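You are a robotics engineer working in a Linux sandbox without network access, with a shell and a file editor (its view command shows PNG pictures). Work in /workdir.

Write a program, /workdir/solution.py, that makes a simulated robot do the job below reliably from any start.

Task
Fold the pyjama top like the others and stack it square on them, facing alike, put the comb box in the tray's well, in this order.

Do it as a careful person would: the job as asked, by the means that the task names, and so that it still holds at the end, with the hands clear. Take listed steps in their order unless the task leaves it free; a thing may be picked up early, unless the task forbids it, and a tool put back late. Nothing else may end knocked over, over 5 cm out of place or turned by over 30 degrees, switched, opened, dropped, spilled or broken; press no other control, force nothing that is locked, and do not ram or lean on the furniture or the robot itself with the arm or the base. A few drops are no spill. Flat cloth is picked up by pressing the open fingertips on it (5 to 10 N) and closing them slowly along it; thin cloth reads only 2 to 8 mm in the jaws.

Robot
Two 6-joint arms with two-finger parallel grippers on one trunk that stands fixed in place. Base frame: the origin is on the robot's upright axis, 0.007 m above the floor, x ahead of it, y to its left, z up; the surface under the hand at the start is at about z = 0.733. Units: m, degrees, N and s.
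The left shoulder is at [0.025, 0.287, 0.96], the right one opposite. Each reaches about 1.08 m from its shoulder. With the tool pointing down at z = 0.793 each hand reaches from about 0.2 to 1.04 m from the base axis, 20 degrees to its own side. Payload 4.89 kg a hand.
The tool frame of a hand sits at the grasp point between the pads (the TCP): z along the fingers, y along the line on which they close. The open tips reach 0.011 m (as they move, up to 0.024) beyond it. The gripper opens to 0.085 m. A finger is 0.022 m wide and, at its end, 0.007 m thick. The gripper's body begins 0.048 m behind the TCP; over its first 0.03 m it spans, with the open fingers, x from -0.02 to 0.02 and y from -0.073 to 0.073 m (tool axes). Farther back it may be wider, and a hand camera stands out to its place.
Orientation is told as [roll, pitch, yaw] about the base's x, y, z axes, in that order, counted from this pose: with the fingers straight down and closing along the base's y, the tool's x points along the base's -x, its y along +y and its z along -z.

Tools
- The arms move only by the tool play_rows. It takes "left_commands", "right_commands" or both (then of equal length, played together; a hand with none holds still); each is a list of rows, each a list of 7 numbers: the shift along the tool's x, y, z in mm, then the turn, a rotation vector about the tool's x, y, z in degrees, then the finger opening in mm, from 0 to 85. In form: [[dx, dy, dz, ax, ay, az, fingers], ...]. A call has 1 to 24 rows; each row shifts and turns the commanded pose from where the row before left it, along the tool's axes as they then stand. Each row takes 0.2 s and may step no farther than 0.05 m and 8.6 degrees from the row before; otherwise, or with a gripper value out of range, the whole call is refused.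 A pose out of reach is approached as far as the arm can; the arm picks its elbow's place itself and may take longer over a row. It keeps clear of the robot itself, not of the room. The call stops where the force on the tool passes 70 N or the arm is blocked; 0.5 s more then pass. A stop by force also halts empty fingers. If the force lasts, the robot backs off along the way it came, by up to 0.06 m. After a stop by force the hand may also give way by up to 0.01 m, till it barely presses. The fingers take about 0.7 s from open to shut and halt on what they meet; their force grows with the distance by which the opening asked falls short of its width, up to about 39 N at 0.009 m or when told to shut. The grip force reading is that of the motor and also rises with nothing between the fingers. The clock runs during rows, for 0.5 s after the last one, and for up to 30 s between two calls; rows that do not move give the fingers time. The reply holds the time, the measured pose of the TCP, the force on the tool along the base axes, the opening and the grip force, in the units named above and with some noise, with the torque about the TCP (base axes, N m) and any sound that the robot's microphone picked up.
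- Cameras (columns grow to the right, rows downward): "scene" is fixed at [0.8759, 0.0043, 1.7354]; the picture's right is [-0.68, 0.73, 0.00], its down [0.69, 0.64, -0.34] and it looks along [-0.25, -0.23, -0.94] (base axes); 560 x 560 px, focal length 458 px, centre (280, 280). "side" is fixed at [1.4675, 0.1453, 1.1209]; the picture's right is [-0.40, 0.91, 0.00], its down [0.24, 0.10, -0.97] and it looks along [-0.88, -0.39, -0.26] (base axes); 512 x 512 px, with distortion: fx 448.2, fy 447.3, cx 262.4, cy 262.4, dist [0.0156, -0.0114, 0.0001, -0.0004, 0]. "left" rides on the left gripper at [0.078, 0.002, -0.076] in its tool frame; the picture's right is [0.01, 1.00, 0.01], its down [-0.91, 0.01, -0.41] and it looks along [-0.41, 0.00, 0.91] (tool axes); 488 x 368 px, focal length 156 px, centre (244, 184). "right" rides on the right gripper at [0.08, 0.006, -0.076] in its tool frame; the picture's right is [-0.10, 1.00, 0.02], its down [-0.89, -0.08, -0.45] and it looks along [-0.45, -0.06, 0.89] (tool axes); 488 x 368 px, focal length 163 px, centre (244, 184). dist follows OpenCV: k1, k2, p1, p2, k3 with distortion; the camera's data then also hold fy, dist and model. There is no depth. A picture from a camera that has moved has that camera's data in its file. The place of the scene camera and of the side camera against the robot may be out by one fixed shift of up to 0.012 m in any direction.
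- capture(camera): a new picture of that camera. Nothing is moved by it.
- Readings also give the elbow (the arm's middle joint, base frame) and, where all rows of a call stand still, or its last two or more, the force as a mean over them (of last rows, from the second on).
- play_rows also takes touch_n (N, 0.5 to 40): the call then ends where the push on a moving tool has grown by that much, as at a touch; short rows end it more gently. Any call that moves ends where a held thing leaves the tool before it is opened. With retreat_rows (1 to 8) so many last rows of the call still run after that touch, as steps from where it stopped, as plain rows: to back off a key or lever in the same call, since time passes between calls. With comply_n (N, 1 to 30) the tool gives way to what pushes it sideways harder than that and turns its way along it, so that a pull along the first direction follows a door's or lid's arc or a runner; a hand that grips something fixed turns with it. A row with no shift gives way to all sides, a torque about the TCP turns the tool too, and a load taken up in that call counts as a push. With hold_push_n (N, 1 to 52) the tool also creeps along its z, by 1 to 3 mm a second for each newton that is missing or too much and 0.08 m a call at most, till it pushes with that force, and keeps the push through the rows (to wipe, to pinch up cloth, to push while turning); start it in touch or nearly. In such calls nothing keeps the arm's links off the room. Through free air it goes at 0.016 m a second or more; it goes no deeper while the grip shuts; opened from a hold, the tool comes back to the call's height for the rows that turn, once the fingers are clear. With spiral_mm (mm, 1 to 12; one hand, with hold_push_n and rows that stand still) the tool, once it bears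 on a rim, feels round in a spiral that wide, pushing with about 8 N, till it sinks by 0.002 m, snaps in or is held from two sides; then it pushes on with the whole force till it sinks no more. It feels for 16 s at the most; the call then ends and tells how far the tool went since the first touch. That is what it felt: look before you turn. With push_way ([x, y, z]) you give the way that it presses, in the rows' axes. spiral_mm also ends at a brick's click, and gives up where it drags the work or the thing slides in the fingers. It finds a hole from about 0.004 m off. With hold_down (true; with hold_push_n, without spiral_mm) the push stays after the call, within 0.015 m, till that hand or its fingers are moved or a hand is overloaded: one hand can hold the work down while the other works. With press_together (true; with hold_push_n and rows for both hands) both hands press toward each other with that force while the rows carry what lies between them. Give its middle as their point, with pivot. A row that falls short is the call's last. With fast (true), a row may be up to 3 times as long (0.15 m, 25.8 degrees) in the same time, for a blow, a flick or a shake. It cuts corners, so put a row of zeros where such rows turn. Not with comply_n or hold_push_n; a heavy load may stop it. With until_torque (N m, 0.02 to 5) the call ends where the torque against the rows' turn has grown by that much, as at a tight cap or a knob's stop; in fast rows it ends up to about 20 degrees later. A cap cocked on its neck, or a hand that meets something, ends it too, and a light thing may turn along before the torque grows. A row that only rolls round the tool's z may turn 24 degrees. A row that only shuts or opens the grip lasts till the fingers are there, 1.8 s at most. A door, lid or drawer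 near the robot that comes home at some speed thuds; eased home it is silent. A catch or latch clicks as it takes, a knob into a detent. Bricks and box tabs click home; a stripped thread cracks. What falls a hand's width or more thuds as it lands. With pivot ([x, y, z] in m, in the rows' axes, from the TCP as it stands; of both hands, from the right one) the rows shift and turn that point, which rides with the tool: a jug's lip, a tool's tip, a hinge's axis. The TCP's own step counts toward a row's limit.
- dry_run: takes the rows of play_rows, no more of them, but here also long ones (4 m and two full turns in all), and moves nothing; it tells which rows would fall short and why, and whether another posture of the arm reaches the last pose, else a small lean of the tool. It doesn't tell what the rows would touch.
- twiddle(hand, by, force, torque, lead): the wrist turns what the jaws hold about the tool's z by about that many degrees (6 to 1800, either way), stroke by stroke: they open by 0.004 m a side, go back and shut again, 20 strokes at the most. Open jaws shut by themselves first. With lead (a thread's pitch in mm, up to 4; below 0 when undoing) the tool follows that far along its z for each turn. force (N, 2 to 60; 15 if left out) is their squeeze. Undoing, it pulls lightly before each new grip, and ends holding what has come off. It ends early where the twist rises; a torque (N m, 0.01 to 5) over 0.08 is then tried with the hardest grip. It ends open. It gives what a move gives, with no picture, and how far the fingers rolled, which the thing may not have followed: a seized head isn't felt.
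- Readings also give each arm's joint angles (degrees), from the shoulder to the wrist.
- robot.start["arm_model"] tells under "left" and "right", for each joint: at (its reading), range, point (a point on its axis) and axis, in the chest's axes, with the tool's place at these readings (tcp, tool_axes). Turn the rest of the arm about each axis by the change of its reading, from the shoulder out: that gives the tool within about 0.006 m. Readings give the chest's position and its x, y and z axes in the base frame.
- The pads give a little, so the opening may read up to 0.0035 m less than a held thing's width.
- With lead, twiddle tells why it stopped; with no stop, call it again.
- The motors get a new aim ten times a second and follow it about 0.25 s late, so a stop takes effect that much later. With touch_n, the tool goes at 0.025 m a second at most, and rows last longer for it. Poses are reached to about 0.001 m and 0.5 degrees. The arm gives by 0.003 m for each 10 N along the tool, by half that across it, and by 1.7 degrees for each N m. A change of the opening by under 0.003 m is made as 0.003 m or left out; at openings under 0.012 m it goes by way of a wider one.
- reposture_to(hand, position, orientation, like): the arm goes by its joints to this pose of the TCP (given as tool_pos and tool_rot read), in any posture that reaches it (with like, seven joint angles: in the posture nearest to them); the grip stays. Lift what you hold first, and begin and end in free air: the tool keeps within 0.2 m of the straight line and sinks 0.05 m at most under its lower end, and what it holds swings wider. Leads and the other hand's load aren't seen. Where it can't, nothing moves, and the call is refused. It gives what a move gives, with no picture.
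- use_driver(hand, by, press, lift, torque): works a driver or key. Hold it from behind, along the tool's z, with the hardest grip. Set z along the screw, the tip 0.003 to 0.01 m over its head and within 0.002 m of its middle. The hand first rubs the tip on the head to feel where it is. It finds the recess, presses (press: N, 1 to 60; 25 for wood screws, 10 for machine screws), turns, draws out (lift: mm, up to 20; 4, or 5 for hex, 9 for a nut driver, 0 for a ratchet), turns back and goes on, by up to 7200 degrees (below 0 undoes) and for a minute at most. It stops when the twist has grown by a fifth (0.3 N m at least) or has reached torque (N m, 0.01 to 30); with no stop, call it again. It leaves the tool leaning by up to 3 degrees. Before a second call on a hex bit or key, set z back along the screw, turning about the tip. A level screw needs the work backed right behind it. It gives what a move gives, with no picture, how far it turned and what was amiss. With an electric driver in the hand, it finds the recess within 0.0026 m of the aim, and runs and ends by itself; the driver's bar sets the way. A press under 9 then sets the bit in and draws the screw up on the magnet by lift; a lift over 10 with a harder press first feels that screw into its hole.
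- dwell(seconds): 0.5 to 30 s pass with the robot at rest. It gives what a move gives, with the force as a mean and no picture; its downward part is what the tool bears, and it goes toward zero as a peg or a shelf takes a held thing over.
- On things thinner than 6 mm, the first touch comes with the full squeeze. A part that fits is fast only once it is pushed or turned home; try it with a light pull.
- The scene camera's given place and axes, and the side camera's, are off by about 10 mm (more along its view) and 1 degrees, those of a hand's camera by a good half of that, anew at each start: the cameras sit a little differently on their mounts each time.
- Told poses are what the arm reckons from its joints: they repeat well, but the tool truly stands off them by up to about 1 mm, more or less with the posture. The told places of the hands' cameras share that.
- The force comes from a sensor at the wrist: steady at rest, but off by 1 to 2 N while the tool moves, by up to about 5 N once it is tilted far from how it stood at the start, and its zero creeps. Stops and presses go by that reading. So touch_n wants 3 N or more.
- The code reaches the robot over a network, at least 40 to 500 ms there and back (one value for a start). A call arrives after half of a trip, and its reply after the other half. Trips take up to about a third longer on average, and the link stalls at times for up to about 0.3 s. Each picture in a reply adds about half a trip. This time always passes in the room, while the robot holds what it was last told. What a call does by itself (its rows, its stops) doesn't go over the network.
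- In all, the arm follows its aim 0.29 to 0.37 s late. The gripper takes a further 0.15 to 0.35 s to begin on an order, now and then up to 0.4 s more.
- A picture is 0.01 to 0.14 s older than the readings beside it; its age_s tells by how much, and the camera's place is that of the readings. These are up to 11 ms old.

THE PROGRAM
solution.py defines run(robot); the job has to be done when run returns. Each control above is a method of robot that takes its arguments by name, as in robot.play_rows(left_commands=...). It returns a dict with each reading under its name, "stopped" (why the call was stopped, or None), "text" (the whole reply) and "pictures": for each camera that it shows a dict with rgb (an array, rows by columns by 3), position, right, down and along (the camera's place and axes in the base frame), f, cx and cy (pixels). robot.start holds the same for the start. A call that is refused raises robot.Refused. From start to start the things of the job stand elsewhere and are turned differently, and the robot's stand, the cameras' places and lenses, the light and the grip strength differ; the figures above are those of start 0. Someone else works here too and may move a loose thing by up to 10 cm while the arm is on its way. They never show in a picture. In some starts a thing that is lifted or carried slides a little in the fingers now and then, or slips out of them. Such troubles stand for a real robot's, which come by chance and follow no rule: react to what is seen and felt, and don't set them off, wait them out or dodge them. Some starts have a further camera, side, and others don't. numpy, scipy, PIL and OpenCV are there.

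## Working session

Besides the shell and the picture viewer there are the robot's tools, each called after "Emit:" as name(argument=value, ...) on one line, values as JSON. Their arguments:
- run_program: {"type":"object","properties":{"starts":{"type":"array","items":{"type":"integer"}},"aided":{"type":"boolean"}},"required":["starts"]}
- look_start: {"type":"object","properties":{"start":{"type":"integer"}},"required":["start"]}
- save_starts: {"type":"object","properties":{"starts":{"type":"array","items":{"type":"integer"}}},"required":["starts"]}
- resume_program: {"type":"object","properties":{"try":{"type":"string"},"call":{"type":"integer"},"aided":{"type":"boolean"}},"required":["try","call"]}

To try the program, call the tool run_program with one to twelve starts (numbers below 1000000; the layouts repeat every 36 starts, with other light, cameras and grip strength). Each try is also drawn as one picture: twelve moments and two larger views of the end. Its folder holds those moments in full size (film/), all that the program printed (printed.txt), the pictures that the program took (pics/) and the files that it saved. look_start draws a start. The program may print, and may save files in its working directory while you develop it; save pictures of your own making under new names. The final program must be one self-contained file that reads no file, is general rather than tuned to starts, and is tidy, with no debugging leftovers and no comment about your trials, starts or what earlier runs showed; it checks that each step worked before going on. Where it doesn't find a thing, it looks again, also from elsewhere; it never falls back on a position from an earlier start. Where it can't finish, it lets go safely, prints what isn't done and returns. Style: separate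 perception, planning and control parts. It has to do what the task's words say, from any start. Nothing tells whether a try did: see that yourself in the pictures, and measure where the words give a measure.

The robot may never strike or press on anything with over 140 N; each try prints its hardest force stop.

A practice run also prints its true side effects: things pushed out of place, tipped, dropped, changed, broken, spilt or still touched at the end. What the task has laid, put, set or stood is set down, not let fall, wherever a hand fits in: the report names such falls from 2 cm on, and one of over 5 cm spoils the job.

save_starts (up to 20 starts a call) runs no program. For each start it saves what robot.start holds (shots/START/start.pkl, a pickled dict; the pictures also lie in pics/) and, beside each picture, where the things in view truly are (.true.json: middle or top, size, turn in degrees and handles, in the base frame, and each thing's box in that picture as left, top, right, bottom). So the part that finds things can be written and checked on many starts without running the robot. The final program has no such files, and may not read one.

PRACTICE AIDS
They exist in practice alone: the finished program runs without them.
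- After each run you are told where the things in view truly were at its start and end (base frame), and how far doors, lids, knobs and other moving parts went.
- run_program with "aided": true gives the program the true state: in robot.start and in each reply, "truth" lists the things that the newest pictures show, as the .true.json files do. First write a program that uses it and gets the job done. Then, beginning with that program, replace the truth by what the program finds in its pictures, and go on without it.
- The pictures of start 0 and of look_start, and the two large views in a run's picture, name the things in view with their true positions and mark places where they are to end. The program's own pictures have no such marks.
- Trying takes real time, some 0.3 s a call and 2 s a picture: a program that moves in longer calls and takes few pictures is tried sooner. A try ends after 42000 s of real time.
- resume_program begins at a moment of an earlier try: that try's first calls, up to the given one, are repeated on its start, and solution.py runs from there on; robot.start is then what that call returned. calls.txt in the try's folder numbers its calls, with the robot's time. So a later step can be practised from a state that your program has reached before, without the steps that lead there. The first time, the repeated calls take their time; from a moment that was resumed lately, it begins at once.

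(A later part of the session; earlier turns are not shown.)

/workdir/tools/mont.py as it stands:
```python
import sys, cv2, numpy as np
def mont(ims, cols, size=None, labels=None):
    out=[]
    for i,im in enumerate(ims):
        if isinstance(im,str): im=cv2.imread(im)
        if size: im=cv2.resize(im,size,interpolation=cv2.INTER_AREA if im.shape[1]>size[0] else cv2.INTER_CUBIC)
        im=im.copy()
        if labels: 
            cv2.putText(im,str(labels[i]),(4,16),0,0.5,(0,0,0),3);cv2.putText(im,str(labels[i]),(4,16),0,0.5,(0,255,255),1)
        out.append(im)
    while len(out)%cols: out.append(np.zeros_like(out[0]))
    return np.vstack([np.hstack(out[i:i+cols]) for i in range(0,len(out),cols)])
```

```bash
cd /workdir; ls -R runs/003_start0; cat runs/003_start0/calls.txt; head -c 3500 runs/003_start0/printed.txt
```

```text
runs/003_start0:
calls.txt
film
film.png
pics
printed.txt
solution.py

runs/003_start0/film:
00_0s.png
01_0s.png
02_5s.png
03_5s.png
04_5s.png
05_23s.png
06_23s.png
07_26s.png
08_26s.png
09_26s.png
10_30s.png
11_30s.png

runs/003_start0/pics:
000_left.json
000_left.png
000_right.json
000_right.png
000_scene.json
000_scene.png
000_side.json
000_side.png
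002_left.json
002_left.png
008_side.json
008_side.png
009_scene.json
009_scene.png
010_left.json
010_left.png
011_right.json
011_right.png
1 2.8 s play_rows
2 3.1 s capture
3 5.2 s play_rows
4 22.7 s play_rows
5 25.6 s play_rows
6 26.0 s capture
7 26.4 s capture
8 26.9 s capture
9 27.4 s capture
10 30.4 s dwell
/workdir/runs/003_start0 ['Refused', 'start']
[{'name': 'blue pyjama top', 'centre': [0.811, 0.022, 0.762], 'corners': [[0.797, 0.143, 0.743], [0.714, -0.001, 0.736], [0.86, -0.068, 0.757], [0.919, 0.049, 0.735]], 'top_z': 0.827, 'own_corners': [[0.714, -0.001, 0.736], [0.818, -0.013, 0.735], [0.806, -0.059, 0.772], [0.797, 0.125, 0.734]], 'lies_open': 0.23, 'neck': [0.919, 0.048, 0.744]}, {'name': 'comb box', 'centre': [0.91, -0.487, 0.742], 'size': [0.104, 0.03, 0.017], 'yaw': -94.0, 'tilt': 0, 'foot_top_z': [0.733, 0.75]}, {'name': "tray's well", 'top': [0.721, -0.231, 0.738], 'size': [0.225, 0.066], 'yaw': -95.0}]
[above] wall 1 t=2.8 stop=None l:[0.8113, 0.0213, 0.95][0.0, 0.1, 0.0] F[-0.1, -0.3, -0.1] w0.0853 g0.1 r:[0.5635, -0.414, 1.0754][0.0, 0.0, 0.0] F[0.9, 0.3, -0.2] w0.0853 g0.1 []
clock: 2.8
left_tool_pos: [0.8113, 0.0213, 0.95]
left_tool_rot: [0.0, 0.1, 0.0]
left_contact_force: [-0.1, -0.3, -0.1]
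left_ft_torque: [0.02, -0.02, 0.01]
left_grip_width: 0.0853
left_grip_force: 0.1
left_joint angles: [18.9, 55.0, 0.0, 36.8, 91.7, 89.9, 18.9]
left_elbow: [0.3871, 0.3009, 1.204]
right_tool_pos: [0.5635, -0.414, 1.0754]
right_tool_rot: [0.0, 0.0, 0.0]
right_contact_force: [0.9, 0.3, -0.2]
right_ft_torque: [-0.03, 0.12, -0.01]
right_grip_width: 0.0853
right_grip_force: 0.1
right_joint angles: [-14.8, -0.1, 0.0, 100.0, 99.9, 90.0, -14.8]
right_elbow: [0.0611, -0.413, 1.3851]
left joints allow a turn about the tool's z of: [190.0, -150.0]
chest position: [0.0001, -0.0001, 0.96]
chest axes: [[1.0, -0.0001, -0.0001], [0.0001, 1.0, 0.0], [0.0001, 0.0, 1.0]]
taken dict_keys(['stopped', 'text', 'taken', 'truth', 'pictures'])
[cap] wall 2 t=2.8 stop=None l:[0.8113, 0.0213, 0.95][0.0, 0.1, 0.0] F[-0.1, -0.3, -0.1] w0.0853 g0.1 r:[0.5635, -0.414, 1.0754][0.0, 0.0, 0.0] F[0.9, 0.3, -0.2] w0.0853 g0.1 []
[down] wall 5 t=5.2 stop=None l:[0.8115, 0.0221, 0.7908][-0.1, 0.0, 0.0] F[-0.2, -0.6, 0.8] w0.0853 g0.0 r:[0.5633, -0.4139, 1.0755][0.0, 0.0, 0.0] F[1.1, 0.4, -0.5] w0.0853 g0.1 []
[shut] wall 123 t=22.7 stop=None l:[0.8118, 0.0223, 0.7905][0.0, 0.0, 0.0] F[-0.3, -0.1, 1.0] w0.0083 g31.9 r:[0.5634, -0.4138, 1.0755][0.0, 0.0, 0.0] F[1.0, 0.2, -0.3] w0.0853 g0.0 []
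[up] wall 148 t=25.6 stop=None l:[0.8001, 0.1269, 1.1638][-0.1, 0.0, 0.0] F[-0.1, 0.1, -0.6] w0.0083 g31.2 r:[0.5635, -0.4137, 1.0754][0.0, 0.0, 0.0] F[0.9, 0.4, -0.2] w0.0853 g0.1 []
{'name': 'blue pyjama top', 'centre': [0.794, 0.129, 1.071], 'corners': [[0.728, 0.215, 0.961], [0.724, 0.067, 0.973], [0.833, 0.06, 1.086], [0.894, 0.122, 1.01]], 'top_z': 1.174, 'own_corners': [[0.724, 0.067, 0.973], [0.801, 0.109, 1.053], [0.789, 0.092, 1.096], [0.752, 0.177, 0.888]], 'lies_open': 0.15, 'neck': [0.888, 0.128, 1.052]}
[cap] wall 151 t=25.6 stop=None l:[0.8001, 0.1269, 1.1638][-0.1, 0.0, 0.0] F[-0.1, 0.1, -0.6] w0.0083 g31.2 r:[0.5635, -0.4137, 1.0754][0.0, 0.0, 0.0] F[0.9, 0.4, -0.2] w0.0853 g0.1 []
[cap] wall 154 t=25.6 stop=None l:[0.8001, 0.1269, 1.1638][-0.1, 0.0, 0.0] F[-0.1, 0.1, -0.6] w0.0083 g31.2 r:[0.5635, -0.4137, 1.0754][0.0, 0.0, 0.0] F[0.9, 0.4, -0.2] w0.0853 g0.1 []
[{'name': 'blue pyjama top', 'centre': [0.794, 0.127, 1.071], 'corners': [[0.723, 0.208, 0.96], [0.726, 0.065, 0.973], [0.833, 0.06, 1.086], [0.895, 0.12, 1.011]], 'top_z': 1.175, 'own_corners': [[0.726, 0.065, 0.973], [0.802, 0.108, 1.053], [0.789, 0.091, 1.096], [0.753, 0.171, 0.887]], 'lies_open': 0.14, 'neck': [0.888, 0.128, 1.052]}, {'name': 'comb box', 'centre': [0.91, -0.487, 0.742], 'size': [0.104, 0
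```

View /workdir/runs/003_start0/film.png

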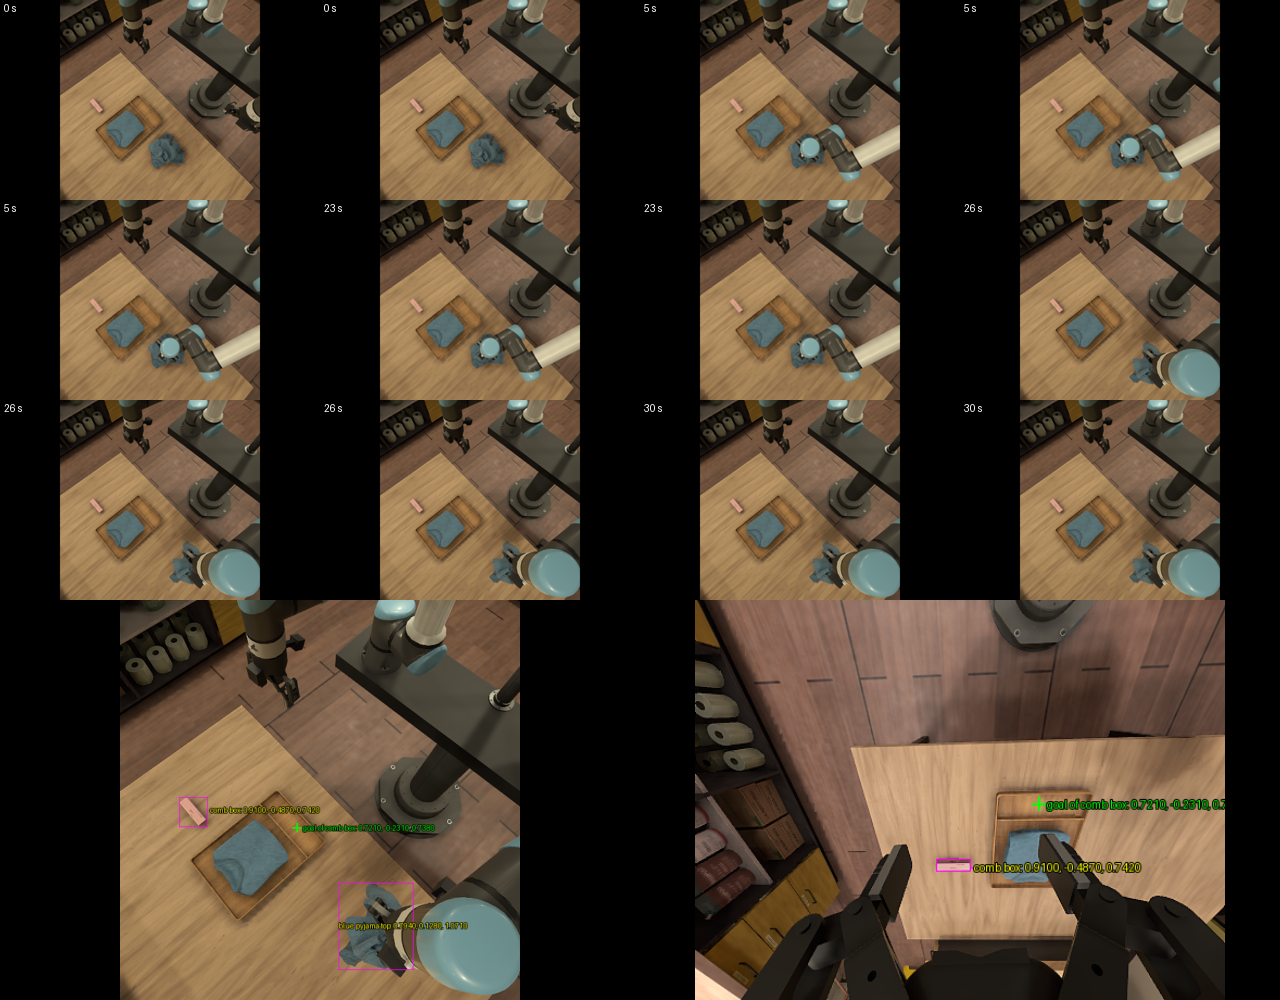

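```bash
cd /workdir && python3 - <<'E'
import sys; sys.path.insert(0,'tools')
from mont import *
p='runs/003_start0/pics/'
a=cv2.resize(cv2.imread(p+'008_side.png'),None,fx=1.8,fy=1.8,interpolation=cv2.INTER_CUBIC)
b=mont([p+'002_left.png',p+'011_right.png'],1,(611,461))
cv2.imwrite('view/a.png',np.hstack([a,b]))
import mujoco; print(mujoco.__version__)
E
lscpu | egrep "Model name|Flags|MHz" | cut -c1-1500
```

```text
3.10.0bash: lscpu: command not found
```

View /workdir/view/a.png

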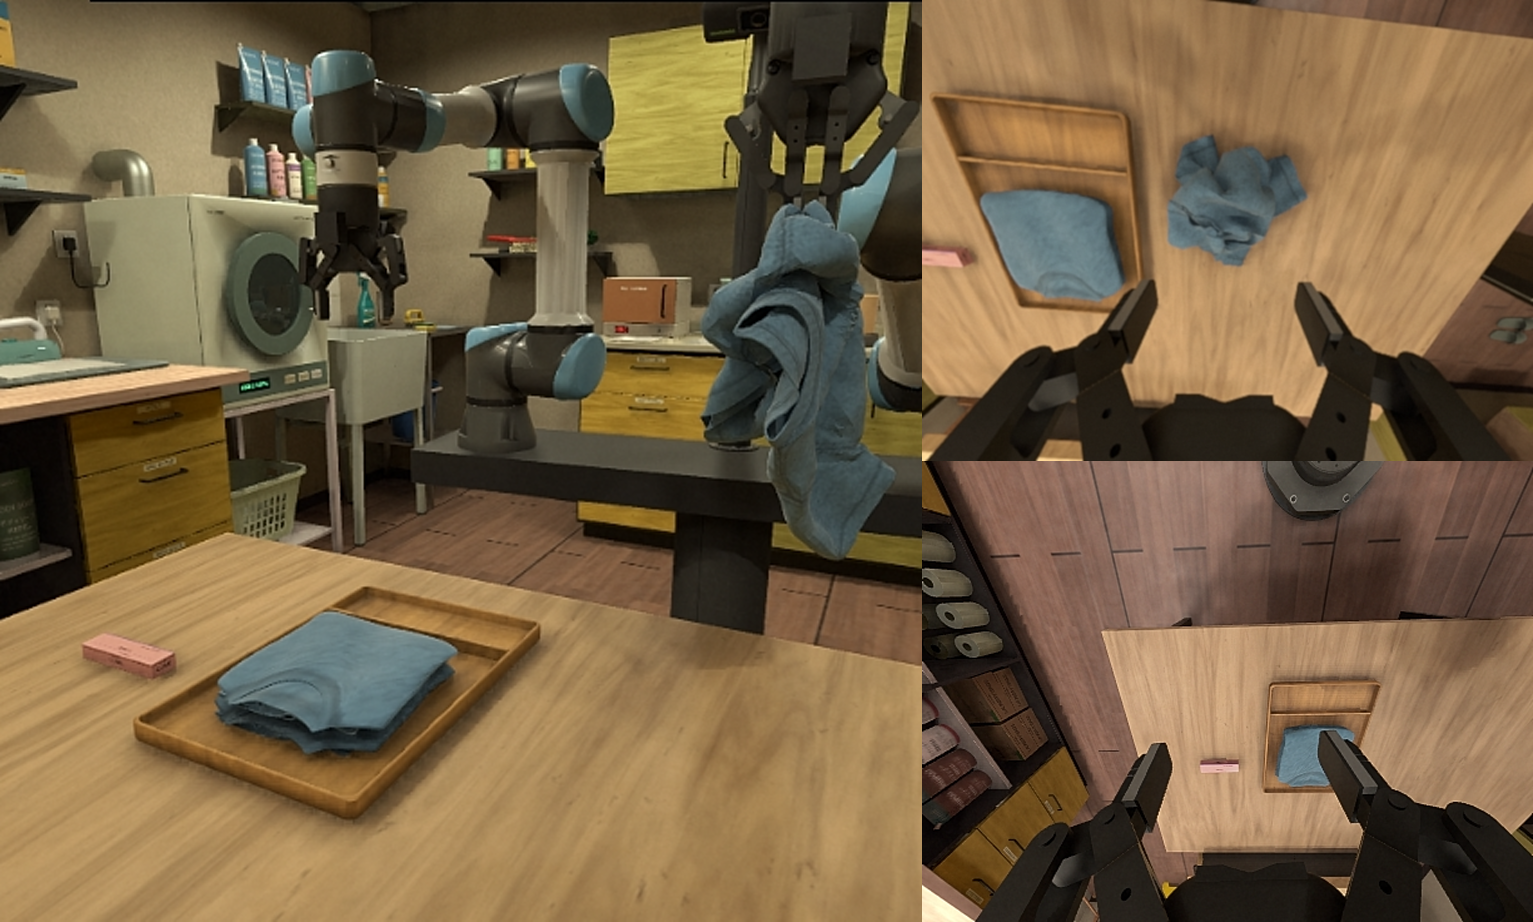

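Emit:
run_program(starts=[1,2,3,4], aided=true)

```text
start 1: the program ran to its end; ended at 19 s after 8 calls; force stops 0; side effects: none; picture: runs/004_start1/film.png
truly, at the start (base frame, m): blue pyjama top middle [0.809, -0.012, 0.765], its own corners (two of the hem, then the upper outer ends) [[0.91, 0.005, 0.734], [0.819, 0.022, 0.732], [0.753, 0.069, 0.735], [0.829, -0.111, 0.732]], the middle of its top edge [0.71, -0.038, 0.741], 23% lying open; comb box middle [0.834, -0.574, 0.74], turned -104.0 degrees; tray's well top [0.699, -0.316, 0.736], turned -92.0 degrees; folded pyjama top middle [0.86, -0.32, 0.765]; bamboo tray middle [0.828, -0.321, 0.741], turned -92.0 degrees; folded pyjama top middle [0.863, -0.323, 0.746]
truly, at the end (base frame, m): blue pyjama top middle [0.762, 0.369, 0.754], its own corners (two of the hem, then the upper outer ends) [[0.807, 0.35, 0.732], [0.753, 0.393, 0.733], [0.658, 0.287, 0.732], [0.88, 0.317, 0.732]], the middle of its top edge [0.819, 0.263, 0.739], 30% lying open; comb box middle [0.834, -0.574, 0.74], turned -104.0 degrees; tray's well top [0.699, -0.316, 0.736], turned -92.0 degrees; folded pyjama top middle [0.86, -0.32, 0.765]; bamboo tray middle [0.828, -0.321, 0.741], turned -92.0 degrees; folded pyjama top middle [0.863, -0.323, 0.746]
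begin 18:58:15
[above] wall 1 t=2.3 stop=None l:[0.8086, -0.0115, 0.8804][-0.1, -19.9, -19.7] F[0.2, -0.3, 0.6] w0.0405 g0.2 []
[down] wall 5 t=3.5 stop=None l:[0.8093, -0.0118, 0.8226][-0.1, -20.1, -19.7] F[0.1, -0.6, 0.3] w0.0405 g0.0 []
[shut] wall 38 t=9.2 stop=None l:[0.8093, -0.0117, 0.8223][-0.1, -20.1, -19.7] F[0.2, -0.5, 0.4] w0.0008 g7.6 []
[up] wall 49 t=11.8 stop=None l:[0.751, 0.1489, 1.1194][-0.2, -20.1, -19.7] F[0.1, -0.5, -0.8] w0.0008 g8.0 []
[lay] wall 64 t=15.3 stop=None l:[0.751, 0.5019, 0.7813][0.0, -20.1, -19.9] F[0.0, -0.8, 0.4] w0.0008 g7.6 []
[open] wall 72 t=17.0 stop=None l:[0.751, 0.5014, 0.782][0.0, -20.1, -19.9] F[-0.2, 0.0, -0.2] w0.05 g0.1 []
[look] wall 81 t=19.2 stop=None l:[0.7502, 0.3497, 0.9792][0.0, 10.2, -0.2] F[0.0, 0.5, -0.4] w0.0853 g0.0 []
end 18:59:37

start 2: the program ran to its end; ended at 21 s after 8 calls; force stops 0; side effects: none; picture: runs/004_start2/film.png
truly, at the start (base frame, m): blue pyjama top middle [0.793, 0.105, 0.762], its own corners (two of the hem, then the upper outer ends) [[0.705, 0.119, 0.732], [0.743, 0.079, 0.732], [0.854, 0.147, 0.732], [0.707, 0.177, 0.732]], the middle of its top edge [0.807, 0.185, 0.738], 23% lying open; comb box middle [0.867, -0.437, 0.74], turned -111.0 degrees; tray's well top [0.828, -0.105, 0.735], turned -132.0 degrees; bamboo tray middle [0.926, -0.193, 0.74], turned -132.0 degrees; folded pyjama top middle [0.951, -0.213, 0.764]
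truly, at the end (base frame, m): blue pyjama top middle [0.752, 0.402, 0.747], its own corners (two of the hem, then the upper outer ends) [[0.7, 0.347, 0.736], [0.79, 0.252, 0.732], [0.84, 0.347, 0.732], [0.693, 0.451, 0.728]], the middle of its top edge [0.775, 0.391, 0.732], 32% lying open; comb box middle [0.867, -0.437, 0.74], turned -111.0 degrees; tray's well top [0.828, -0.105, 0.735], turned -132.0 degrees; bamboo tray middle [0.926, -0.193, 0.74], turned -132.0 degrees; folded pyjama top middle [0.951, -0.213, 0.764]
begin 18:58:20
[above] wall 1 t=2.4 stop=None l:[0.7925, 0.1053, 0.8796][0.1, -19.8, -19.9] F[0.1, 0.2, 0.5] w0.0403 g0.1 []
[down] wall 5 t=3.7 stop=None l:[0.7933, 0.1046, 0.8132][0.1, -20.0, -19.9] F[0.1, 0.1, 0.6] w0.0403 g0.1 []
[shut] wall 49 t=10.3 stop=None l:[0.7941, 0.1045, 0.8114][0.1, -20.0, -19.9] F[0.1, -0.1, 0.2] w0.0041 g12.9 []
[up] wall 62 t=12.7 stop=None l:[0.7502, 0.1503, 1.1198][0.1, -20.0, -19.9] F[0.2, -0.1, -0.5] w0.0036 g13.4 []
[lay] wall 80 t=16.2 stop=None l:[0.7504, 0.5002, 0.779][0.0, -20.0, -19.9] F[0.5, -0.5, 0.4] w0.0036 g13.1 []
[open] wall 90 t=18.0 stop=None l:[0.7504, 0.5001, 0.779][0.0, -20.0, -19.9] F[0.0, -0.1, 0.6] w0.0499 g0.0 []
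[look] wall 96 t=20.2 stop=None l:[0.7492, 0.3494, 0.9801][0.1, 10.1, 0.0] F[-0.2, 0.5, -0.3] w0.0847 g0.0 []
end 18:59:57

start 3: the program ran to its end; ended at 15 s after 8 calls; force stops 0; side effects: none; picture: runs/004_start3/film.png
truly, at the start (base frame, m): blue pyjama top middle [0.872, 0.066, 0.774], its own corners (two of the hem, then the upper outer ends) [[0.973, 0.078, 0.743], [0.884, 0.1, 0.741], [0.82, 0.151, 0.744], [0.886, -0.034, 0.741]], the middle of its top edge [0.772, 0.047, 0.75], 23% lying open; comb box middle [0.857, -0.499, 0.749], turned -85.0 degrees; tray's well top [0.767, -0.202, 0.745], turned -118.0 degrees
truly, at the end (base frame, m): blue pyjama top middle [0.742, 0.395, 0.745], its own corners (two of the hem, then the upper outer ends) [[0.721, 0.383, 0.741], [0.703, 0.397, 0.74], [0.681, 0.336, 0.622], [0.865, 0.317, 0.741]], the middle of its top edge [0.785, 0.289, 0.75], 30% lying open; comb box middle [0.857, -0.499, 0.749], turned -85.0 degrees; tray's well top [0.767, -0.202, 0.745], turned -118.0 degrees
begin 18:58:18
[above] wall 2 t=2.7 stop=None l:[0.8723, 0.066, 0.88][0.1, -19.8, -20.1] F[-0.5, 0.3, -0.9] w0.0403 g0.0 []
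[down] wall 6 t=3.8 stop=None l:[0.8721, 0.0658, 0.8311][0.1, -20.0, -20.1] F[-0.4, 0.3, 0.1] w0.0403 g0.1 []
[shut] wall 15 t=5.4 stop=None l:[0.8753, 0.0649, 0.8218][0.1, -19.9, -20.1] F[-1.2, 0.2, 0.2] w0.0019 g22.4 []
[up] wall 28 t=7.9 stop=None l:[0.7494, 0.1503, 1.1191][0.1, -19.8, -20.1] F[0.0, 0.2, -1.8] w0.0016 g29.6 []
[lay] wall 44 t=11.2 stop=None l:[0.7502, 0.4993, 0.7794][0.1, -19.9, -20.1] F[-0.7, -0.9, 0.3] w0.0016 g29.9 []
[open] wall 51 t=12.6 stop=None l:[0.7502, 0.4995, 0.7791][0.1, -19.9, -20.1] F[-0.5, -0.1, 0.2] w0.0499 g0.0 []
[look] wall 60 t=14.7 stop=None l:[0.7499, 0.3494, 0.9806][0.1, 9.7, -0.1] F[0.1, 0.1, 0.0] w0.0851 g0.1 []
end 18:59:19

start 4: the program ran to its end; ended at 16 s after 8 calls; force stops 0; side effects: none; picture: runs/004_start4/film.png
truly, at the start (base frame, m): blue pyjama top middle [0.822, 0.118, 0.769], its own corners (two of the hem, then the upper outer ends) [[0.855, 0.176, 0.74], [0.8, 0.135, 0.74], [0.734, 0.121, 0.739], [0.914, 0.096, 0.739]], the middle of its top edge [0.787, 0.008, 0.745], 22% lying open; comb box middle [0.902, -0.494, 0.747], turned -72.0 degrees; tray's well top [0.749, -0.255, 0.743], turned -78.0 degrees
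truly, at the end (base frame, m): blue pyjama top middle [0.822, 0.117, 0.767], its own corners (two of the hem, then the upper outer ends) [[0.855, 0.176, 0.74], [0.8, 0.135, 0.74], [0.734, 0.121, 0.739], [0.914, 0.096, 0.739]], the middle of its top edge [0.787, 0.008, 0.745], 22% lying open; comb box middle [0.902, -0.494, 0.747], turned -72.0 degrees; tray's well top [0.749, -0.255, 0.743], turned -78.0 degrees
begin 18:58:07
[above] wall 2 t=2.5 stop=None l:[0.8217, 0.1184, 0.8797][-0.1, -19.7, -19.8] F[0.4, 0.9, -1.2] w0.0403 g0.2 []
[down] wall 7 t=3.7 stop=None l:[0.8226, 0.1181, 0.8327][-0.1, -19.9, -19.7] F[0.2, 0.6, -1.1] w0.0403 g0.0 []
[shut] wall 19 t=6.3 stop=None l:[0.8226, 0.1182, 0.8328][-0.1, -19.9, -19.7] F[0.5, 0.9, -1.0] w0.0 g44.0 []
[up] wall 27 t=8.7 stop=None l:[0.7491, 0.1496, 1.1188][-0.1, -19.9, -19.7] F[0.8, 0.3, -1.1] w0.0 g44.2 []
[lay] wall 29 t=12.0 stop=None l:[0.7516, 0.4999, 0.7807][-0.2, -19.9, -19.7] F[0.3, 0.2, -1.2] w0.0 g44.5 []
[open] wall 30 t=13.6 stop=None l:[0.7518, 0.4998, 0.7804][-0.1, -19.9, -19.7] F[0.5, 0.5, -1.0] w0.0499 g0.0 []
[look] wall 32 t=15.8 stop=None l:[0.7489, 0.3489, 0.9804][0.3, 9.9, -0.3] F[-0.1, -0.2, 0.2] w0.0851 g0.1 []
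end 18:58:39
```

```bash
cd /workdir && python3 - <<'E'
import sys,glob; sys.path.insert(0,'tools')
from mont import *
f=[sorted(glob.glob(f'runs/004_start{i}/pics/*left.png'))[-1] for i in (1,2,3,4)]
cv2.imwrite('view/a.png',mont(f,2,(732,552)))
import pickle
for i in range(36):
    d=pickle.load(open(f'shots/{i}/start.pkl','rb'))
    print(i,*[(c,p['rgb'].shape[:2],p['f'],'D' if 'dist' in p else '') for c,p in d['pictures'].items()])
E
```

```text
0 ('scene', (560, 560), 458.4, '') ('right', (368, 488), 163.3, '') ('left', (368, 488), 156.5, '') ('side', (512, 512), 448.2, 'D')
1 ('scene', (560, 560), 641.1, '') ('right', (368, 488), 193.5, '') ('left', (368, 488), 176.5, '') ('side', (512, 512), 544.1, 'D')
2 ('scene', (560, 560), 470.1, '') ('right', (368, 488), 155.2, '') ('left', (368, 488), 170.7, '') ('side', (512, 512), 520.3, 'D')
3 ('scene', (560, 560), 485.6, '') ('right', (368, 488), 168.2, '') ('left', (368, 488), 166.9, '') ('side', (512, 512), 466.7, 'D')
4 ('scene', (560, 560), 559.1, '') ('right', (368, 488), 157.8, '') ('left', (368, 488), 185.6, '') ('side', (512, 512), 584.5, 'D')
5 ('scene', (560, 560), 616.2, '') ('right', (368, 488), 173.1, '') ('left', (368, 488), 193.9, '') ('side', (512, 512), 470.0, 'D')
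6 ('scene', (560, 560), 497.9, '') ('right', (368, 488), 192.5, '') ('left', (368, 488), 184.8, '') ('side', (512, 512), 443.1, 'D')
7 ('scene', (560, 560), 487.7, '') ('right', (368, 488), 188.6, '') ('left', (368, 488), 172.5, '') ('side', (512, 512), 445.3, 'D')
8 ('scene', (560, 560), 432.7, '') ('right', (368, 488), 185.0, '') ('left', (368, 488), 176.3, '') ('side', (512, 512), 718.4, 'D')
9 ('scene', (560, 560), 493.0, '') ('right', (368, 488), 167.5, '') ('left', (368, 488), 189.9, '') ('side', (512, 512), 475.5, 'D')
10 ('scene', (560, 560), 566.1, '') ('right', (368, 488), 173.3, '') ('left', (368, 488), 182.6, '') ('side', (512, 512), 649.1, 'D')
11 ('scene', (560, 560), 486.1, '') ('right', (368, 488), 186.1, '') ('left', (368, 488), 181.9, '') ('side', (512, 512), 511.7, 'D')
12 ('scene', (560, 560), 417.5, '') ('right', (368, 488), 189.1, '') ('left', (368, 488), 184.2, '') ('side', (512, 512), 458.0, 'D')
13 ('scene', (560, 560), 531.2, '') ('right', (368, 488), 160.3, '') ('left', (368, 488), 196.2, '') ('side', (512, 512), 560.6, 'D')
14 ('scene', (560, 560), 598.2, '') ('right', (368, 488), 158.6, '') ('left', (368, 488), 159.5, '') ('side', (512, 512), 596.6, 'D')
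15 ('scene', (560, 560), 489.6, '') ('right', (368, 488), 187.7, '') ('left', (368, 488), 196.6, '') ('side', (512, 512), 454.3, 'D')
16 ('scene', (560, 560), 712.4, '') ('right', (368, 488), 180.9, '') ('left', (368, 488), 160.1, '') ('side', (512, 512), 479.5, 'D')
17 ('scene', (560, 560), 434.0, '') ('right', (368, 488), 187.0, '') ('left', (368, 488), 172.9, '') ('side', (512, 512), 535.7, 'D')
18 ('scene', (560, 560), 529.2, '') ('right', (368, 488), 176.7, '') ('left', (368, 488), 183.6, '') ('side', (512, 512), 468.6, 'D')
19 ('scene', (560, 560), 494.4, '') ('right', (368, 488), 178.1, '') ('left', (368, 488), 194.8, '') ('side', (512, 512), 493.4, 'D')
20 ('scene', (560, 560), 490.0, '') ('right', (368, 488), 188.3, '') ('left', (368, 488), 173.3, '') ('side', (512, 512), 448.5, 'D')
21 ('scene', (560, 560), 463.1, '') ('right', (368, 488), 168.7, '') ('left', (368, 488), 162.1, '') ('side', (512, 512), 650.9, 'D')
22 ('scene', (560, 560), 395.3, '') ('right', (368, 488), 179.8, '') ('left', (368, 488), 159.0, '') ('side', (512, 512), 711.9, 'D')
23 ('scene', (560, 560), 761.0, '') ('right', (368, 488), 163.8, '') ('left', (368, 488), 160.5, '') ('side', (512, 512), 654.0, 'D')
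24 ('scene', (560, 560), 399.9, '') ('right', (368, 488), 190.0, '') ('left', (368, 488), 176.4, '') ('side', (512, 512), 491.6, 'D')
25 ('scene', (560, 560), 567.9, '') ('right', (368, 488), 169.2, '') ('left', (368, 488), 180.8, '') ('side', (512, 512), 439.5, 'D')
26 ('scene', (560, 560), 515.7, '') ('right', (368, 488), 168.3, '') ('left', (368, 488), 189.0, '') ('side', (512, 512), 569.8, 'D')
27 ('scene', (560, 560), 418.8, '') ('right', (368, 488), 181.9, '') ('left', (368, 488), 186.8, '') ('side', (512, 512), 477.3, 'D')
28 ('scene', (560, 560), 442.3, '') ('right', (368, 488), 180.8, '') ('left', (368, 488), 187.5, '') ('side', (512, 512), 419.3, 'D')
29 ('scene', (560, 560), 478.5, '') ('right', (368, 488), 181.3, '') ('left', (368, 488), 170.4, '') ('side', (512, 512), 488.8, 'D')
30 ('scene', (560, 560), 383.7, '') ('right', (368, 488), 158.9, '') ('left', (368, 488), 166.2, '') ('side', (512, 512), 657.8, 'D')
31 ('scene', (560, 560), 555.0, '') ('right', (368, 488), 163.2, '') ('left', (368, 488), 174.9, '') ('side', (512, 512), 445.7, 'D')
32 ('scene', (560, 560), 546.2, '') ('right', (368, 488), 175.6, '') ('left', (368, 488), 178.4, '') ('side', (512, 512), 461.9, 'D')
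33 ('scene', (560, 560), 455.2, '') ('right', (368, 488), 196.0, '') ('left', (368, 488), 159.1, '') ('side', (512, 512), 460.5, 'D')
34 ('scene', (560, 560), 448.6, '') ('right', (368, 488), 179.9, '') ('left', (368, 488), 176.4, '') ('side', (512, 512), 547.3, 'D')
35 ('scene', (560, 560), 539.8, '') ('right', (368, 488), 176.8, '') ('left', (368, 488), 163.7, '') ('side', (512, 512), 437.6, 'D')
```

View /workdir/view/a.png

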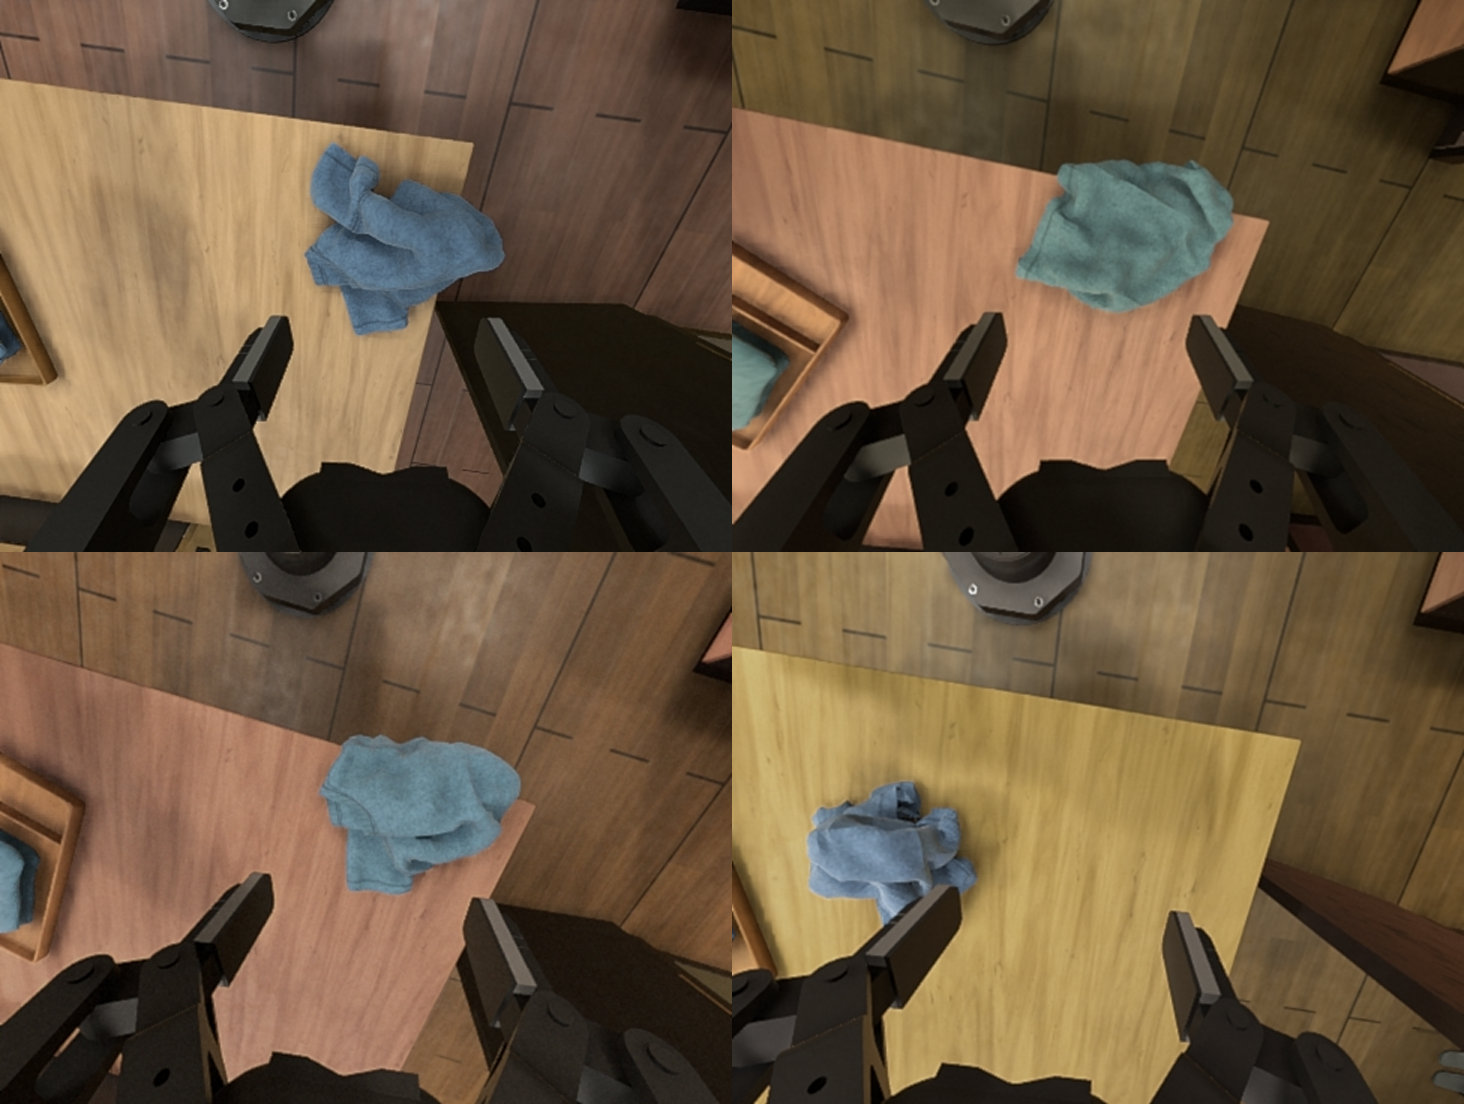

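```bash
cd /workdir && cat > tools/common.py <<'E'
import json,pickle,sys,glob
import numpy as np, cv2
from mont import mont
def truth(i):
    t={}
    for c in ['scene','left','right','side']:
        try:
            for x in json.load(open(f'/workdir/shots/{i}/pics/000_{c}.true.json'))['things']:
                if x['name'] not in t or x.get('top_z',0)>t[x['name']].get('top_z',0): t[x['name']]=x
        except FileNotFoundError: pass
    return t
def start(i): return pickle.load(open(f'/workdir/shots/{i}/start.pkl','rb'))
def load(path):
    p=json.load(open(path[:-4]+'.json'))
    for k in ('position','right','down','along'): p[k]=np.array(p[k])
    p['rgb']=cv2.imread(path)[...,::-1].copy()
    return p
def ortho(p,x0,x1,y0,y1,z,res):
    xs=np.arange(x1,x0,-res); ys=np.arange(y1,y0,-res)
    X,Y=np.meshgrid(xs,ys,indexing='ij')
    P=np.stack([X,Y,np.full_like(X,z)],-1)-p['position']
    d=np.maximum(P@p['along'],1e-3)
    u=p['cx']+p['f']*(P@p['right'])/d; v=p['cy']+p['f']*(P@p['down'])/d
    return cv2.remap(p['rgb'][...,::-1].copy(),u.astype('f4'),v.astype('f4'),cv2.INTER_CUBIC)
E
cat > tools/tab.py <<'E'
from common import *
def samp(p,P):
    Q=P-p['position']; d=np.maximum(Q@p['along'],1e-3)
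    u=p['cx']+p['f']*(Q@p['right'])/d; v=p['cy']+p['f']*(Q@p['down'])/d
    h,w=p['rgb'].shape[:2]
    ok=(u>1)&(u<w-2)&(v>1)&(v<h-2)
    im=np.log(cv2.GaussianBlur(p['rgb'].astype('f4'),(0,0),1)+8)
    return im[np.clip(v,0,h-1).astype(int),np.clip(u,0,w-1).astype(int)],ok
ims=[];T={}
for i in range(36):
    d=start(i);t=truth(i); z=t['comb box']['foot_top_z'][0]
    pics=[d['pictures'][c] for c in ('scene','left','right')]
    def score(o,dirn,n,s):
        P=o[...,None,:]+dirn[...,None,:]*s[:,None]
        tot=0
        for p in pics:
            f=lambda k:samp(p,np.concatenate([P+k*n[...,None,:],np.full(P.shape[:-1]+(1,),z)],-1))
            a,oa=f(.015);b,ob=f(-.015)
            tot=tot+(np.clip((a-b).mean(-1),-.5,.5)*(oa&ob)).mean(-1)
        return tot
    A,O=np.meshgrid(np.radians(np.arange(-25,25,.5)),np.arange(.45,.8,.004),indexing='ij')
    n=np.stack([np.cos(A),np.sin(A)],-1); e=np.stack([-np.sin(A),np.cos(A)],-1)
    s=score(n*O[...,None],e,n,np.linspace(-.5,.5,60)); k=np.unravel_index(s.argmax(),s.shape)
    n,e,o,a=n[k],e[k],O[k],A[k]
    L=np.arange(.3,.9,.004)
    sl=score(n*o+L[:,None]*e,n[None],-e[None],np.linspace(.01,.3,30)); l=L[sl.argmax()]
    sr=score(n*o-L[:,None]*e,n[None],e[None],np.linspace(.01,.3,30)); r=L[sr.argmax()]
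    w=t["tray's well"]; yaw=np.radians(w['yaw']+90); ax=np.array([np.cos(yaw),np.sin(yaw)]); ay=np.array([-ax[1],ax[0]])
    c=np.array(w['top'][:2])+.135*ax
    tr=np.array([c+sx*.175*ax+sy*(w['size'][0]/2+.007)*ay for sx,sy in((1,1),(1,-1),(-1,-1),(-1,1))])
    print(i,'ang %.1f front %.3f left %.3f right %.3f'%(np.degrees(a),o,l,r),'tray left',np.round(tr[[3,0]]@e,2),'tray front %.2f'%((tr@n).min()-o),'rel yaw %.0f'%np.degrees(yaw-a))
    T[i]=dict(ang=a,front=o,left=l,right=r,z=z,tray=tr)
    im=ortho(d['pictures']['scene'],0.3,1.5,-0.9,0.9,z,0.006)
    px=lambda P:(int((.9-P[1])/.006),int((1.5-P[0])/.006))
    cv2.polylines(im,[np.array([px(q) for q in(n*o+l*e,n*o-r*e,n*(o+.8)-r*e,n*(o+.8)+l*e)])],True,(255,255,255))
    cv2.polylines(im,[np.array([px(q) for q in tr])],True,(255,255,255))
    for y,col in((.42,(0,255,0)),(-.42,(0,0,255))):
        for R in(.92,1.05): cv2.circle(im,px((.06,y)),int(R/.006),col)
    ims.append(im)
pickle.dump(T,open('/workdir/tools/tables.pkl','wb'))
cv2.imwrite('/workdir/view/ortho.png',mont(ims,6,None,list(range(36))))
E
cd tools && python3 tab.py
```

```text
0 ang -4.5 front 0.586 left 0.568 right 0.800 tray left [-0.05 -0.06] tray front 0.11 rel yaw -0
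1 ang -9.5 front 0.574 left 0.544 right 0.644 tray left [-0.09 -0.04] tray front 0.11 rel yaw 8
2 ang -10.0 front 0.626 left 0.712 right 0.484 tray left [ 0.15 -0.03] tray front 0.12 rel yaw -32
3 ang -11.5 front 0.614 left 0.696 right 0.528 tray left [ 0.08 -0.02] tray front 0.11 rel yaw -16
4 ang -3.5 front 0.594 left 0.608 right 0.580 tray left [-0.11 -0.01] tray front 0.10 rel yaw 16
5 ang -12.5 front 0.582 left 0.540 right 0.664 tray left [-0.1  -0.09] tray front 0.09 rel yaw 0
6 ang 0.0 front 0.602 left 0.612 right 0.592 tray left [-0.07  0.01] tray front 0.10 rel yaw 12
7 ang -2.5 front 0.590 left 0.556 right 0.636 tray left [-0.12 -0.08] tray front 0.07 rel yaw 6
8 ang -1.5 front 0.558 left 0.564 right 0.636 tray left [-0.06 -0.03] tray front 0.11 rel yaw 6
9 ang -1.0 front 0.574 left 0.548 right 0.668 tray left [-0.07 -0.18] tray front 0.11 rel yaw -18
10 ang 1.0 front 0.570 left 0.548 right 0.740 tray left [-0.18 -0.14] tray front 0.07 rel yaw 7
11 ang -14.0 front 0.570 left 0.592 right 0.640 tray left [-0.07 -0.09] tray front 0.16 rel yaw -4
12 ang 7.0 front 0.574 left 0.560 right 0.632 tray left [-0.1  -0.05] tray front 0.08 rel yaw 8
13 ang 7.5 front 0.590 left 0.548 right 0.628 tray left [-0.09 -0.12] tray front 0.15 rel yaw -6
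14 ang 4.0 front 0.606 left 0.500 right 0.832 tray left [-0.14 -0.11] tray front 0.10 rel yaw 4
15 ang -14.5 front 0.562 left 0.552 right 0.640 tray left [-0.08 -0.06] tray front 0.11 rel yaw 4
16 ang -15.0 front 0.586 left 0.560 right 0.644 tray left [-0.08 -0.08] tray front 0.09 rel yaw 1
17 ang 4.5 front 0.614 left 0.508 right 0.712 tray left [-0.16 -0.15] tray front 0.13 rel yaw 0
18 ang 5.0 front 0.570 left 0.536 right 0.672 tray left [-0.11 -0.17] tray front 0.06 rel yaw -9
19 ang -8.5 front 0.570 left 0.568 right 0.660 tray left [-0.1  -0.15] tray front 0.05 rel yaw -8
20 ang 7.5 front 0.570 left 0.548 right 0.644 tray left [-0.04 -0.06] tray front 0.12 rel yaw -3
21 ang -1.5 front 0.598 left 0.568 right 0.624 tray left [-0.04  0.01] tray front 0.09 rel yaw 8
22 ang -11.0 front 0.614 left 0.696 right 0.516 tray left [0.   0.02] tray front 0.15 rel yaw 3
23 ang 10.5 front 0.594 left 0.424 right 0.860 tray left [-0.26 -0.14] tray front 0.11 rel yaw 20
24 ang -13.5 front 0.574 left 0.560 right 0.640 tray left [-0.1  -0.11] tray front 0.07 rel yaw -1
25 ang 1.0 front 0.646 left 0.564 right 0.644 tray left [-0.09 -0.1 ] tray front 0.06 rel yaw -1
26 ang 4.5 front 0.590 left 0.548 right 0.640 tray left [-0.12 -0.  ] tray front 0.08 rel yaw 20
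27 ang -9.5 front 0.626 left 0.740 right 0.484 tray left [ 0.17 -0.04] tray front 0.08 rel yaw -38
28 ang 14.0 front 0.566 left 0.552 right 0.632 tray left [-0.07 -0.16] tray front 0.13 rel yaw -15
29 ang 6.5 front 0.566 left 0.528 right 0.676 tray left [-0.05 -0.17] tray front 0.03 rel yaw -20
30 ang 4.0 front 0.602 left 0.460 right 0.728 tray left [-0.08 -0.12] tray front 0.08 rel yaw -7
31 ang 14.0 front 0.570 left 0.536 right 0.900 tray left [-0.05 -0.12] tray front 0.06 rel yaw -11
32 ang 6.0 front 0.578 left 0.572 right 0.672 tray left [ 0.  -0.1] tray front 0.09 rel yaw -17
33 ang 2.5 front 0.566 left 0.540 right 0.648 tray left [-0.11 -0.08] tray front 0.09 rel yaw 4
34 ang 8.5 front 0.570 left 0.556 right 0.636 tray left [-0.16 -0.08] tray front 0.10 rel yaw 13
35 ang 6.5 front 0.582 left 0.560 right 0.732 tray left [-0.06 -0.05] tray front 0.06 rel yaw 1
```

View /workdir/view/ortho.png

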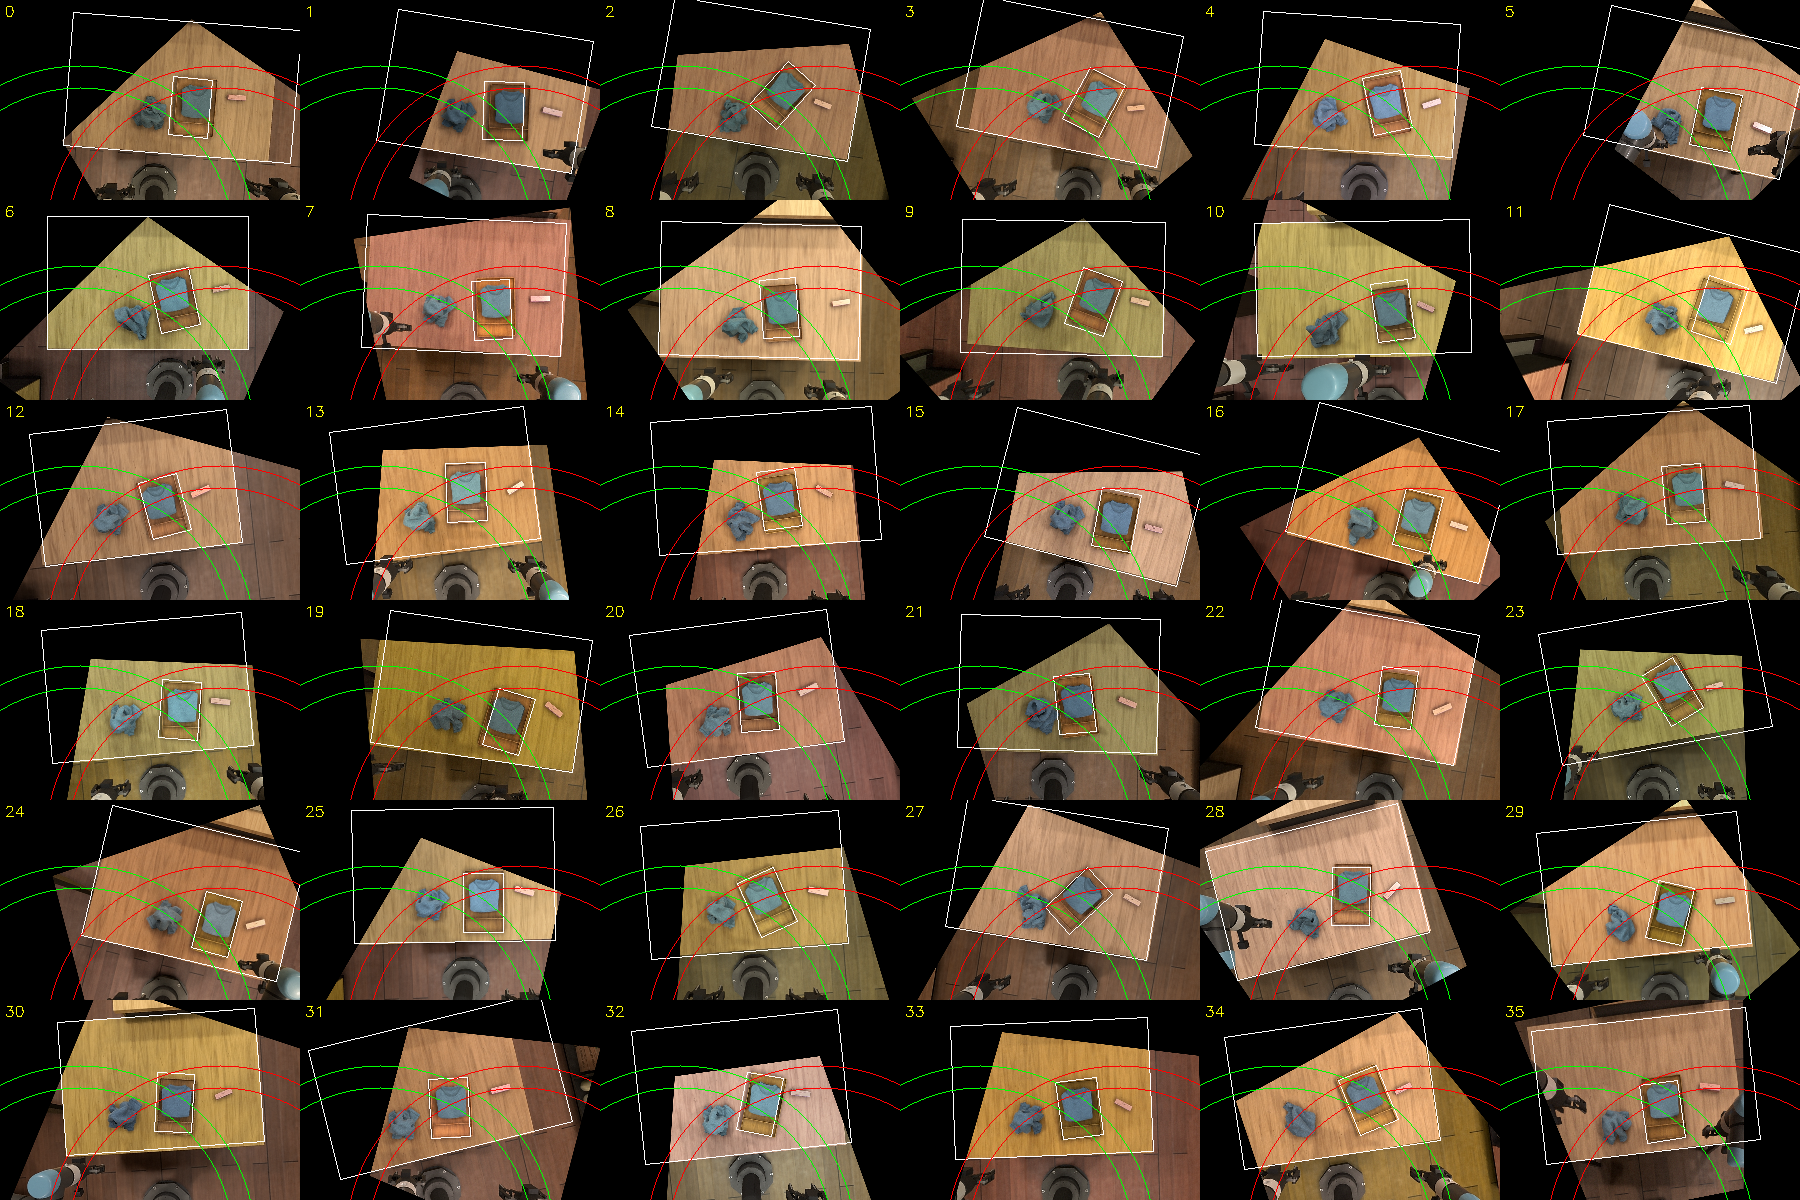

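```bash
cd /workdir/tools && python3 - <<'E'
from common import *
ims=[]
for i in range(36):
    d=start(i);t=truth(i); s=t['blue pyjama top']; z=t['comb box']['foot_top_z'][0]; c=s['centre']
    im=ortho(d['pictures']['scene'],c[0]-.15,c[0]+.15,c[1]-.15,c[1]+.15,z+.005,0.0015)[:200,:200].copy()
    for k,q in enumerate(s['own_corners']+[s['neck']]):
        cv2.circle(im,(int((c[1]+.15-q[1])/.0015),int((c[0]+.15-q[0])/.0015)),3,[(0,0,255),(0,0,255),(0,255,0),(0,255,0),(255,255,255)][k],-1)
    ims.append(im)
cv2.imwrite('../view/a.png',mont(ims,9,None,list(range(36))))
E
```

```text
(no output)
```

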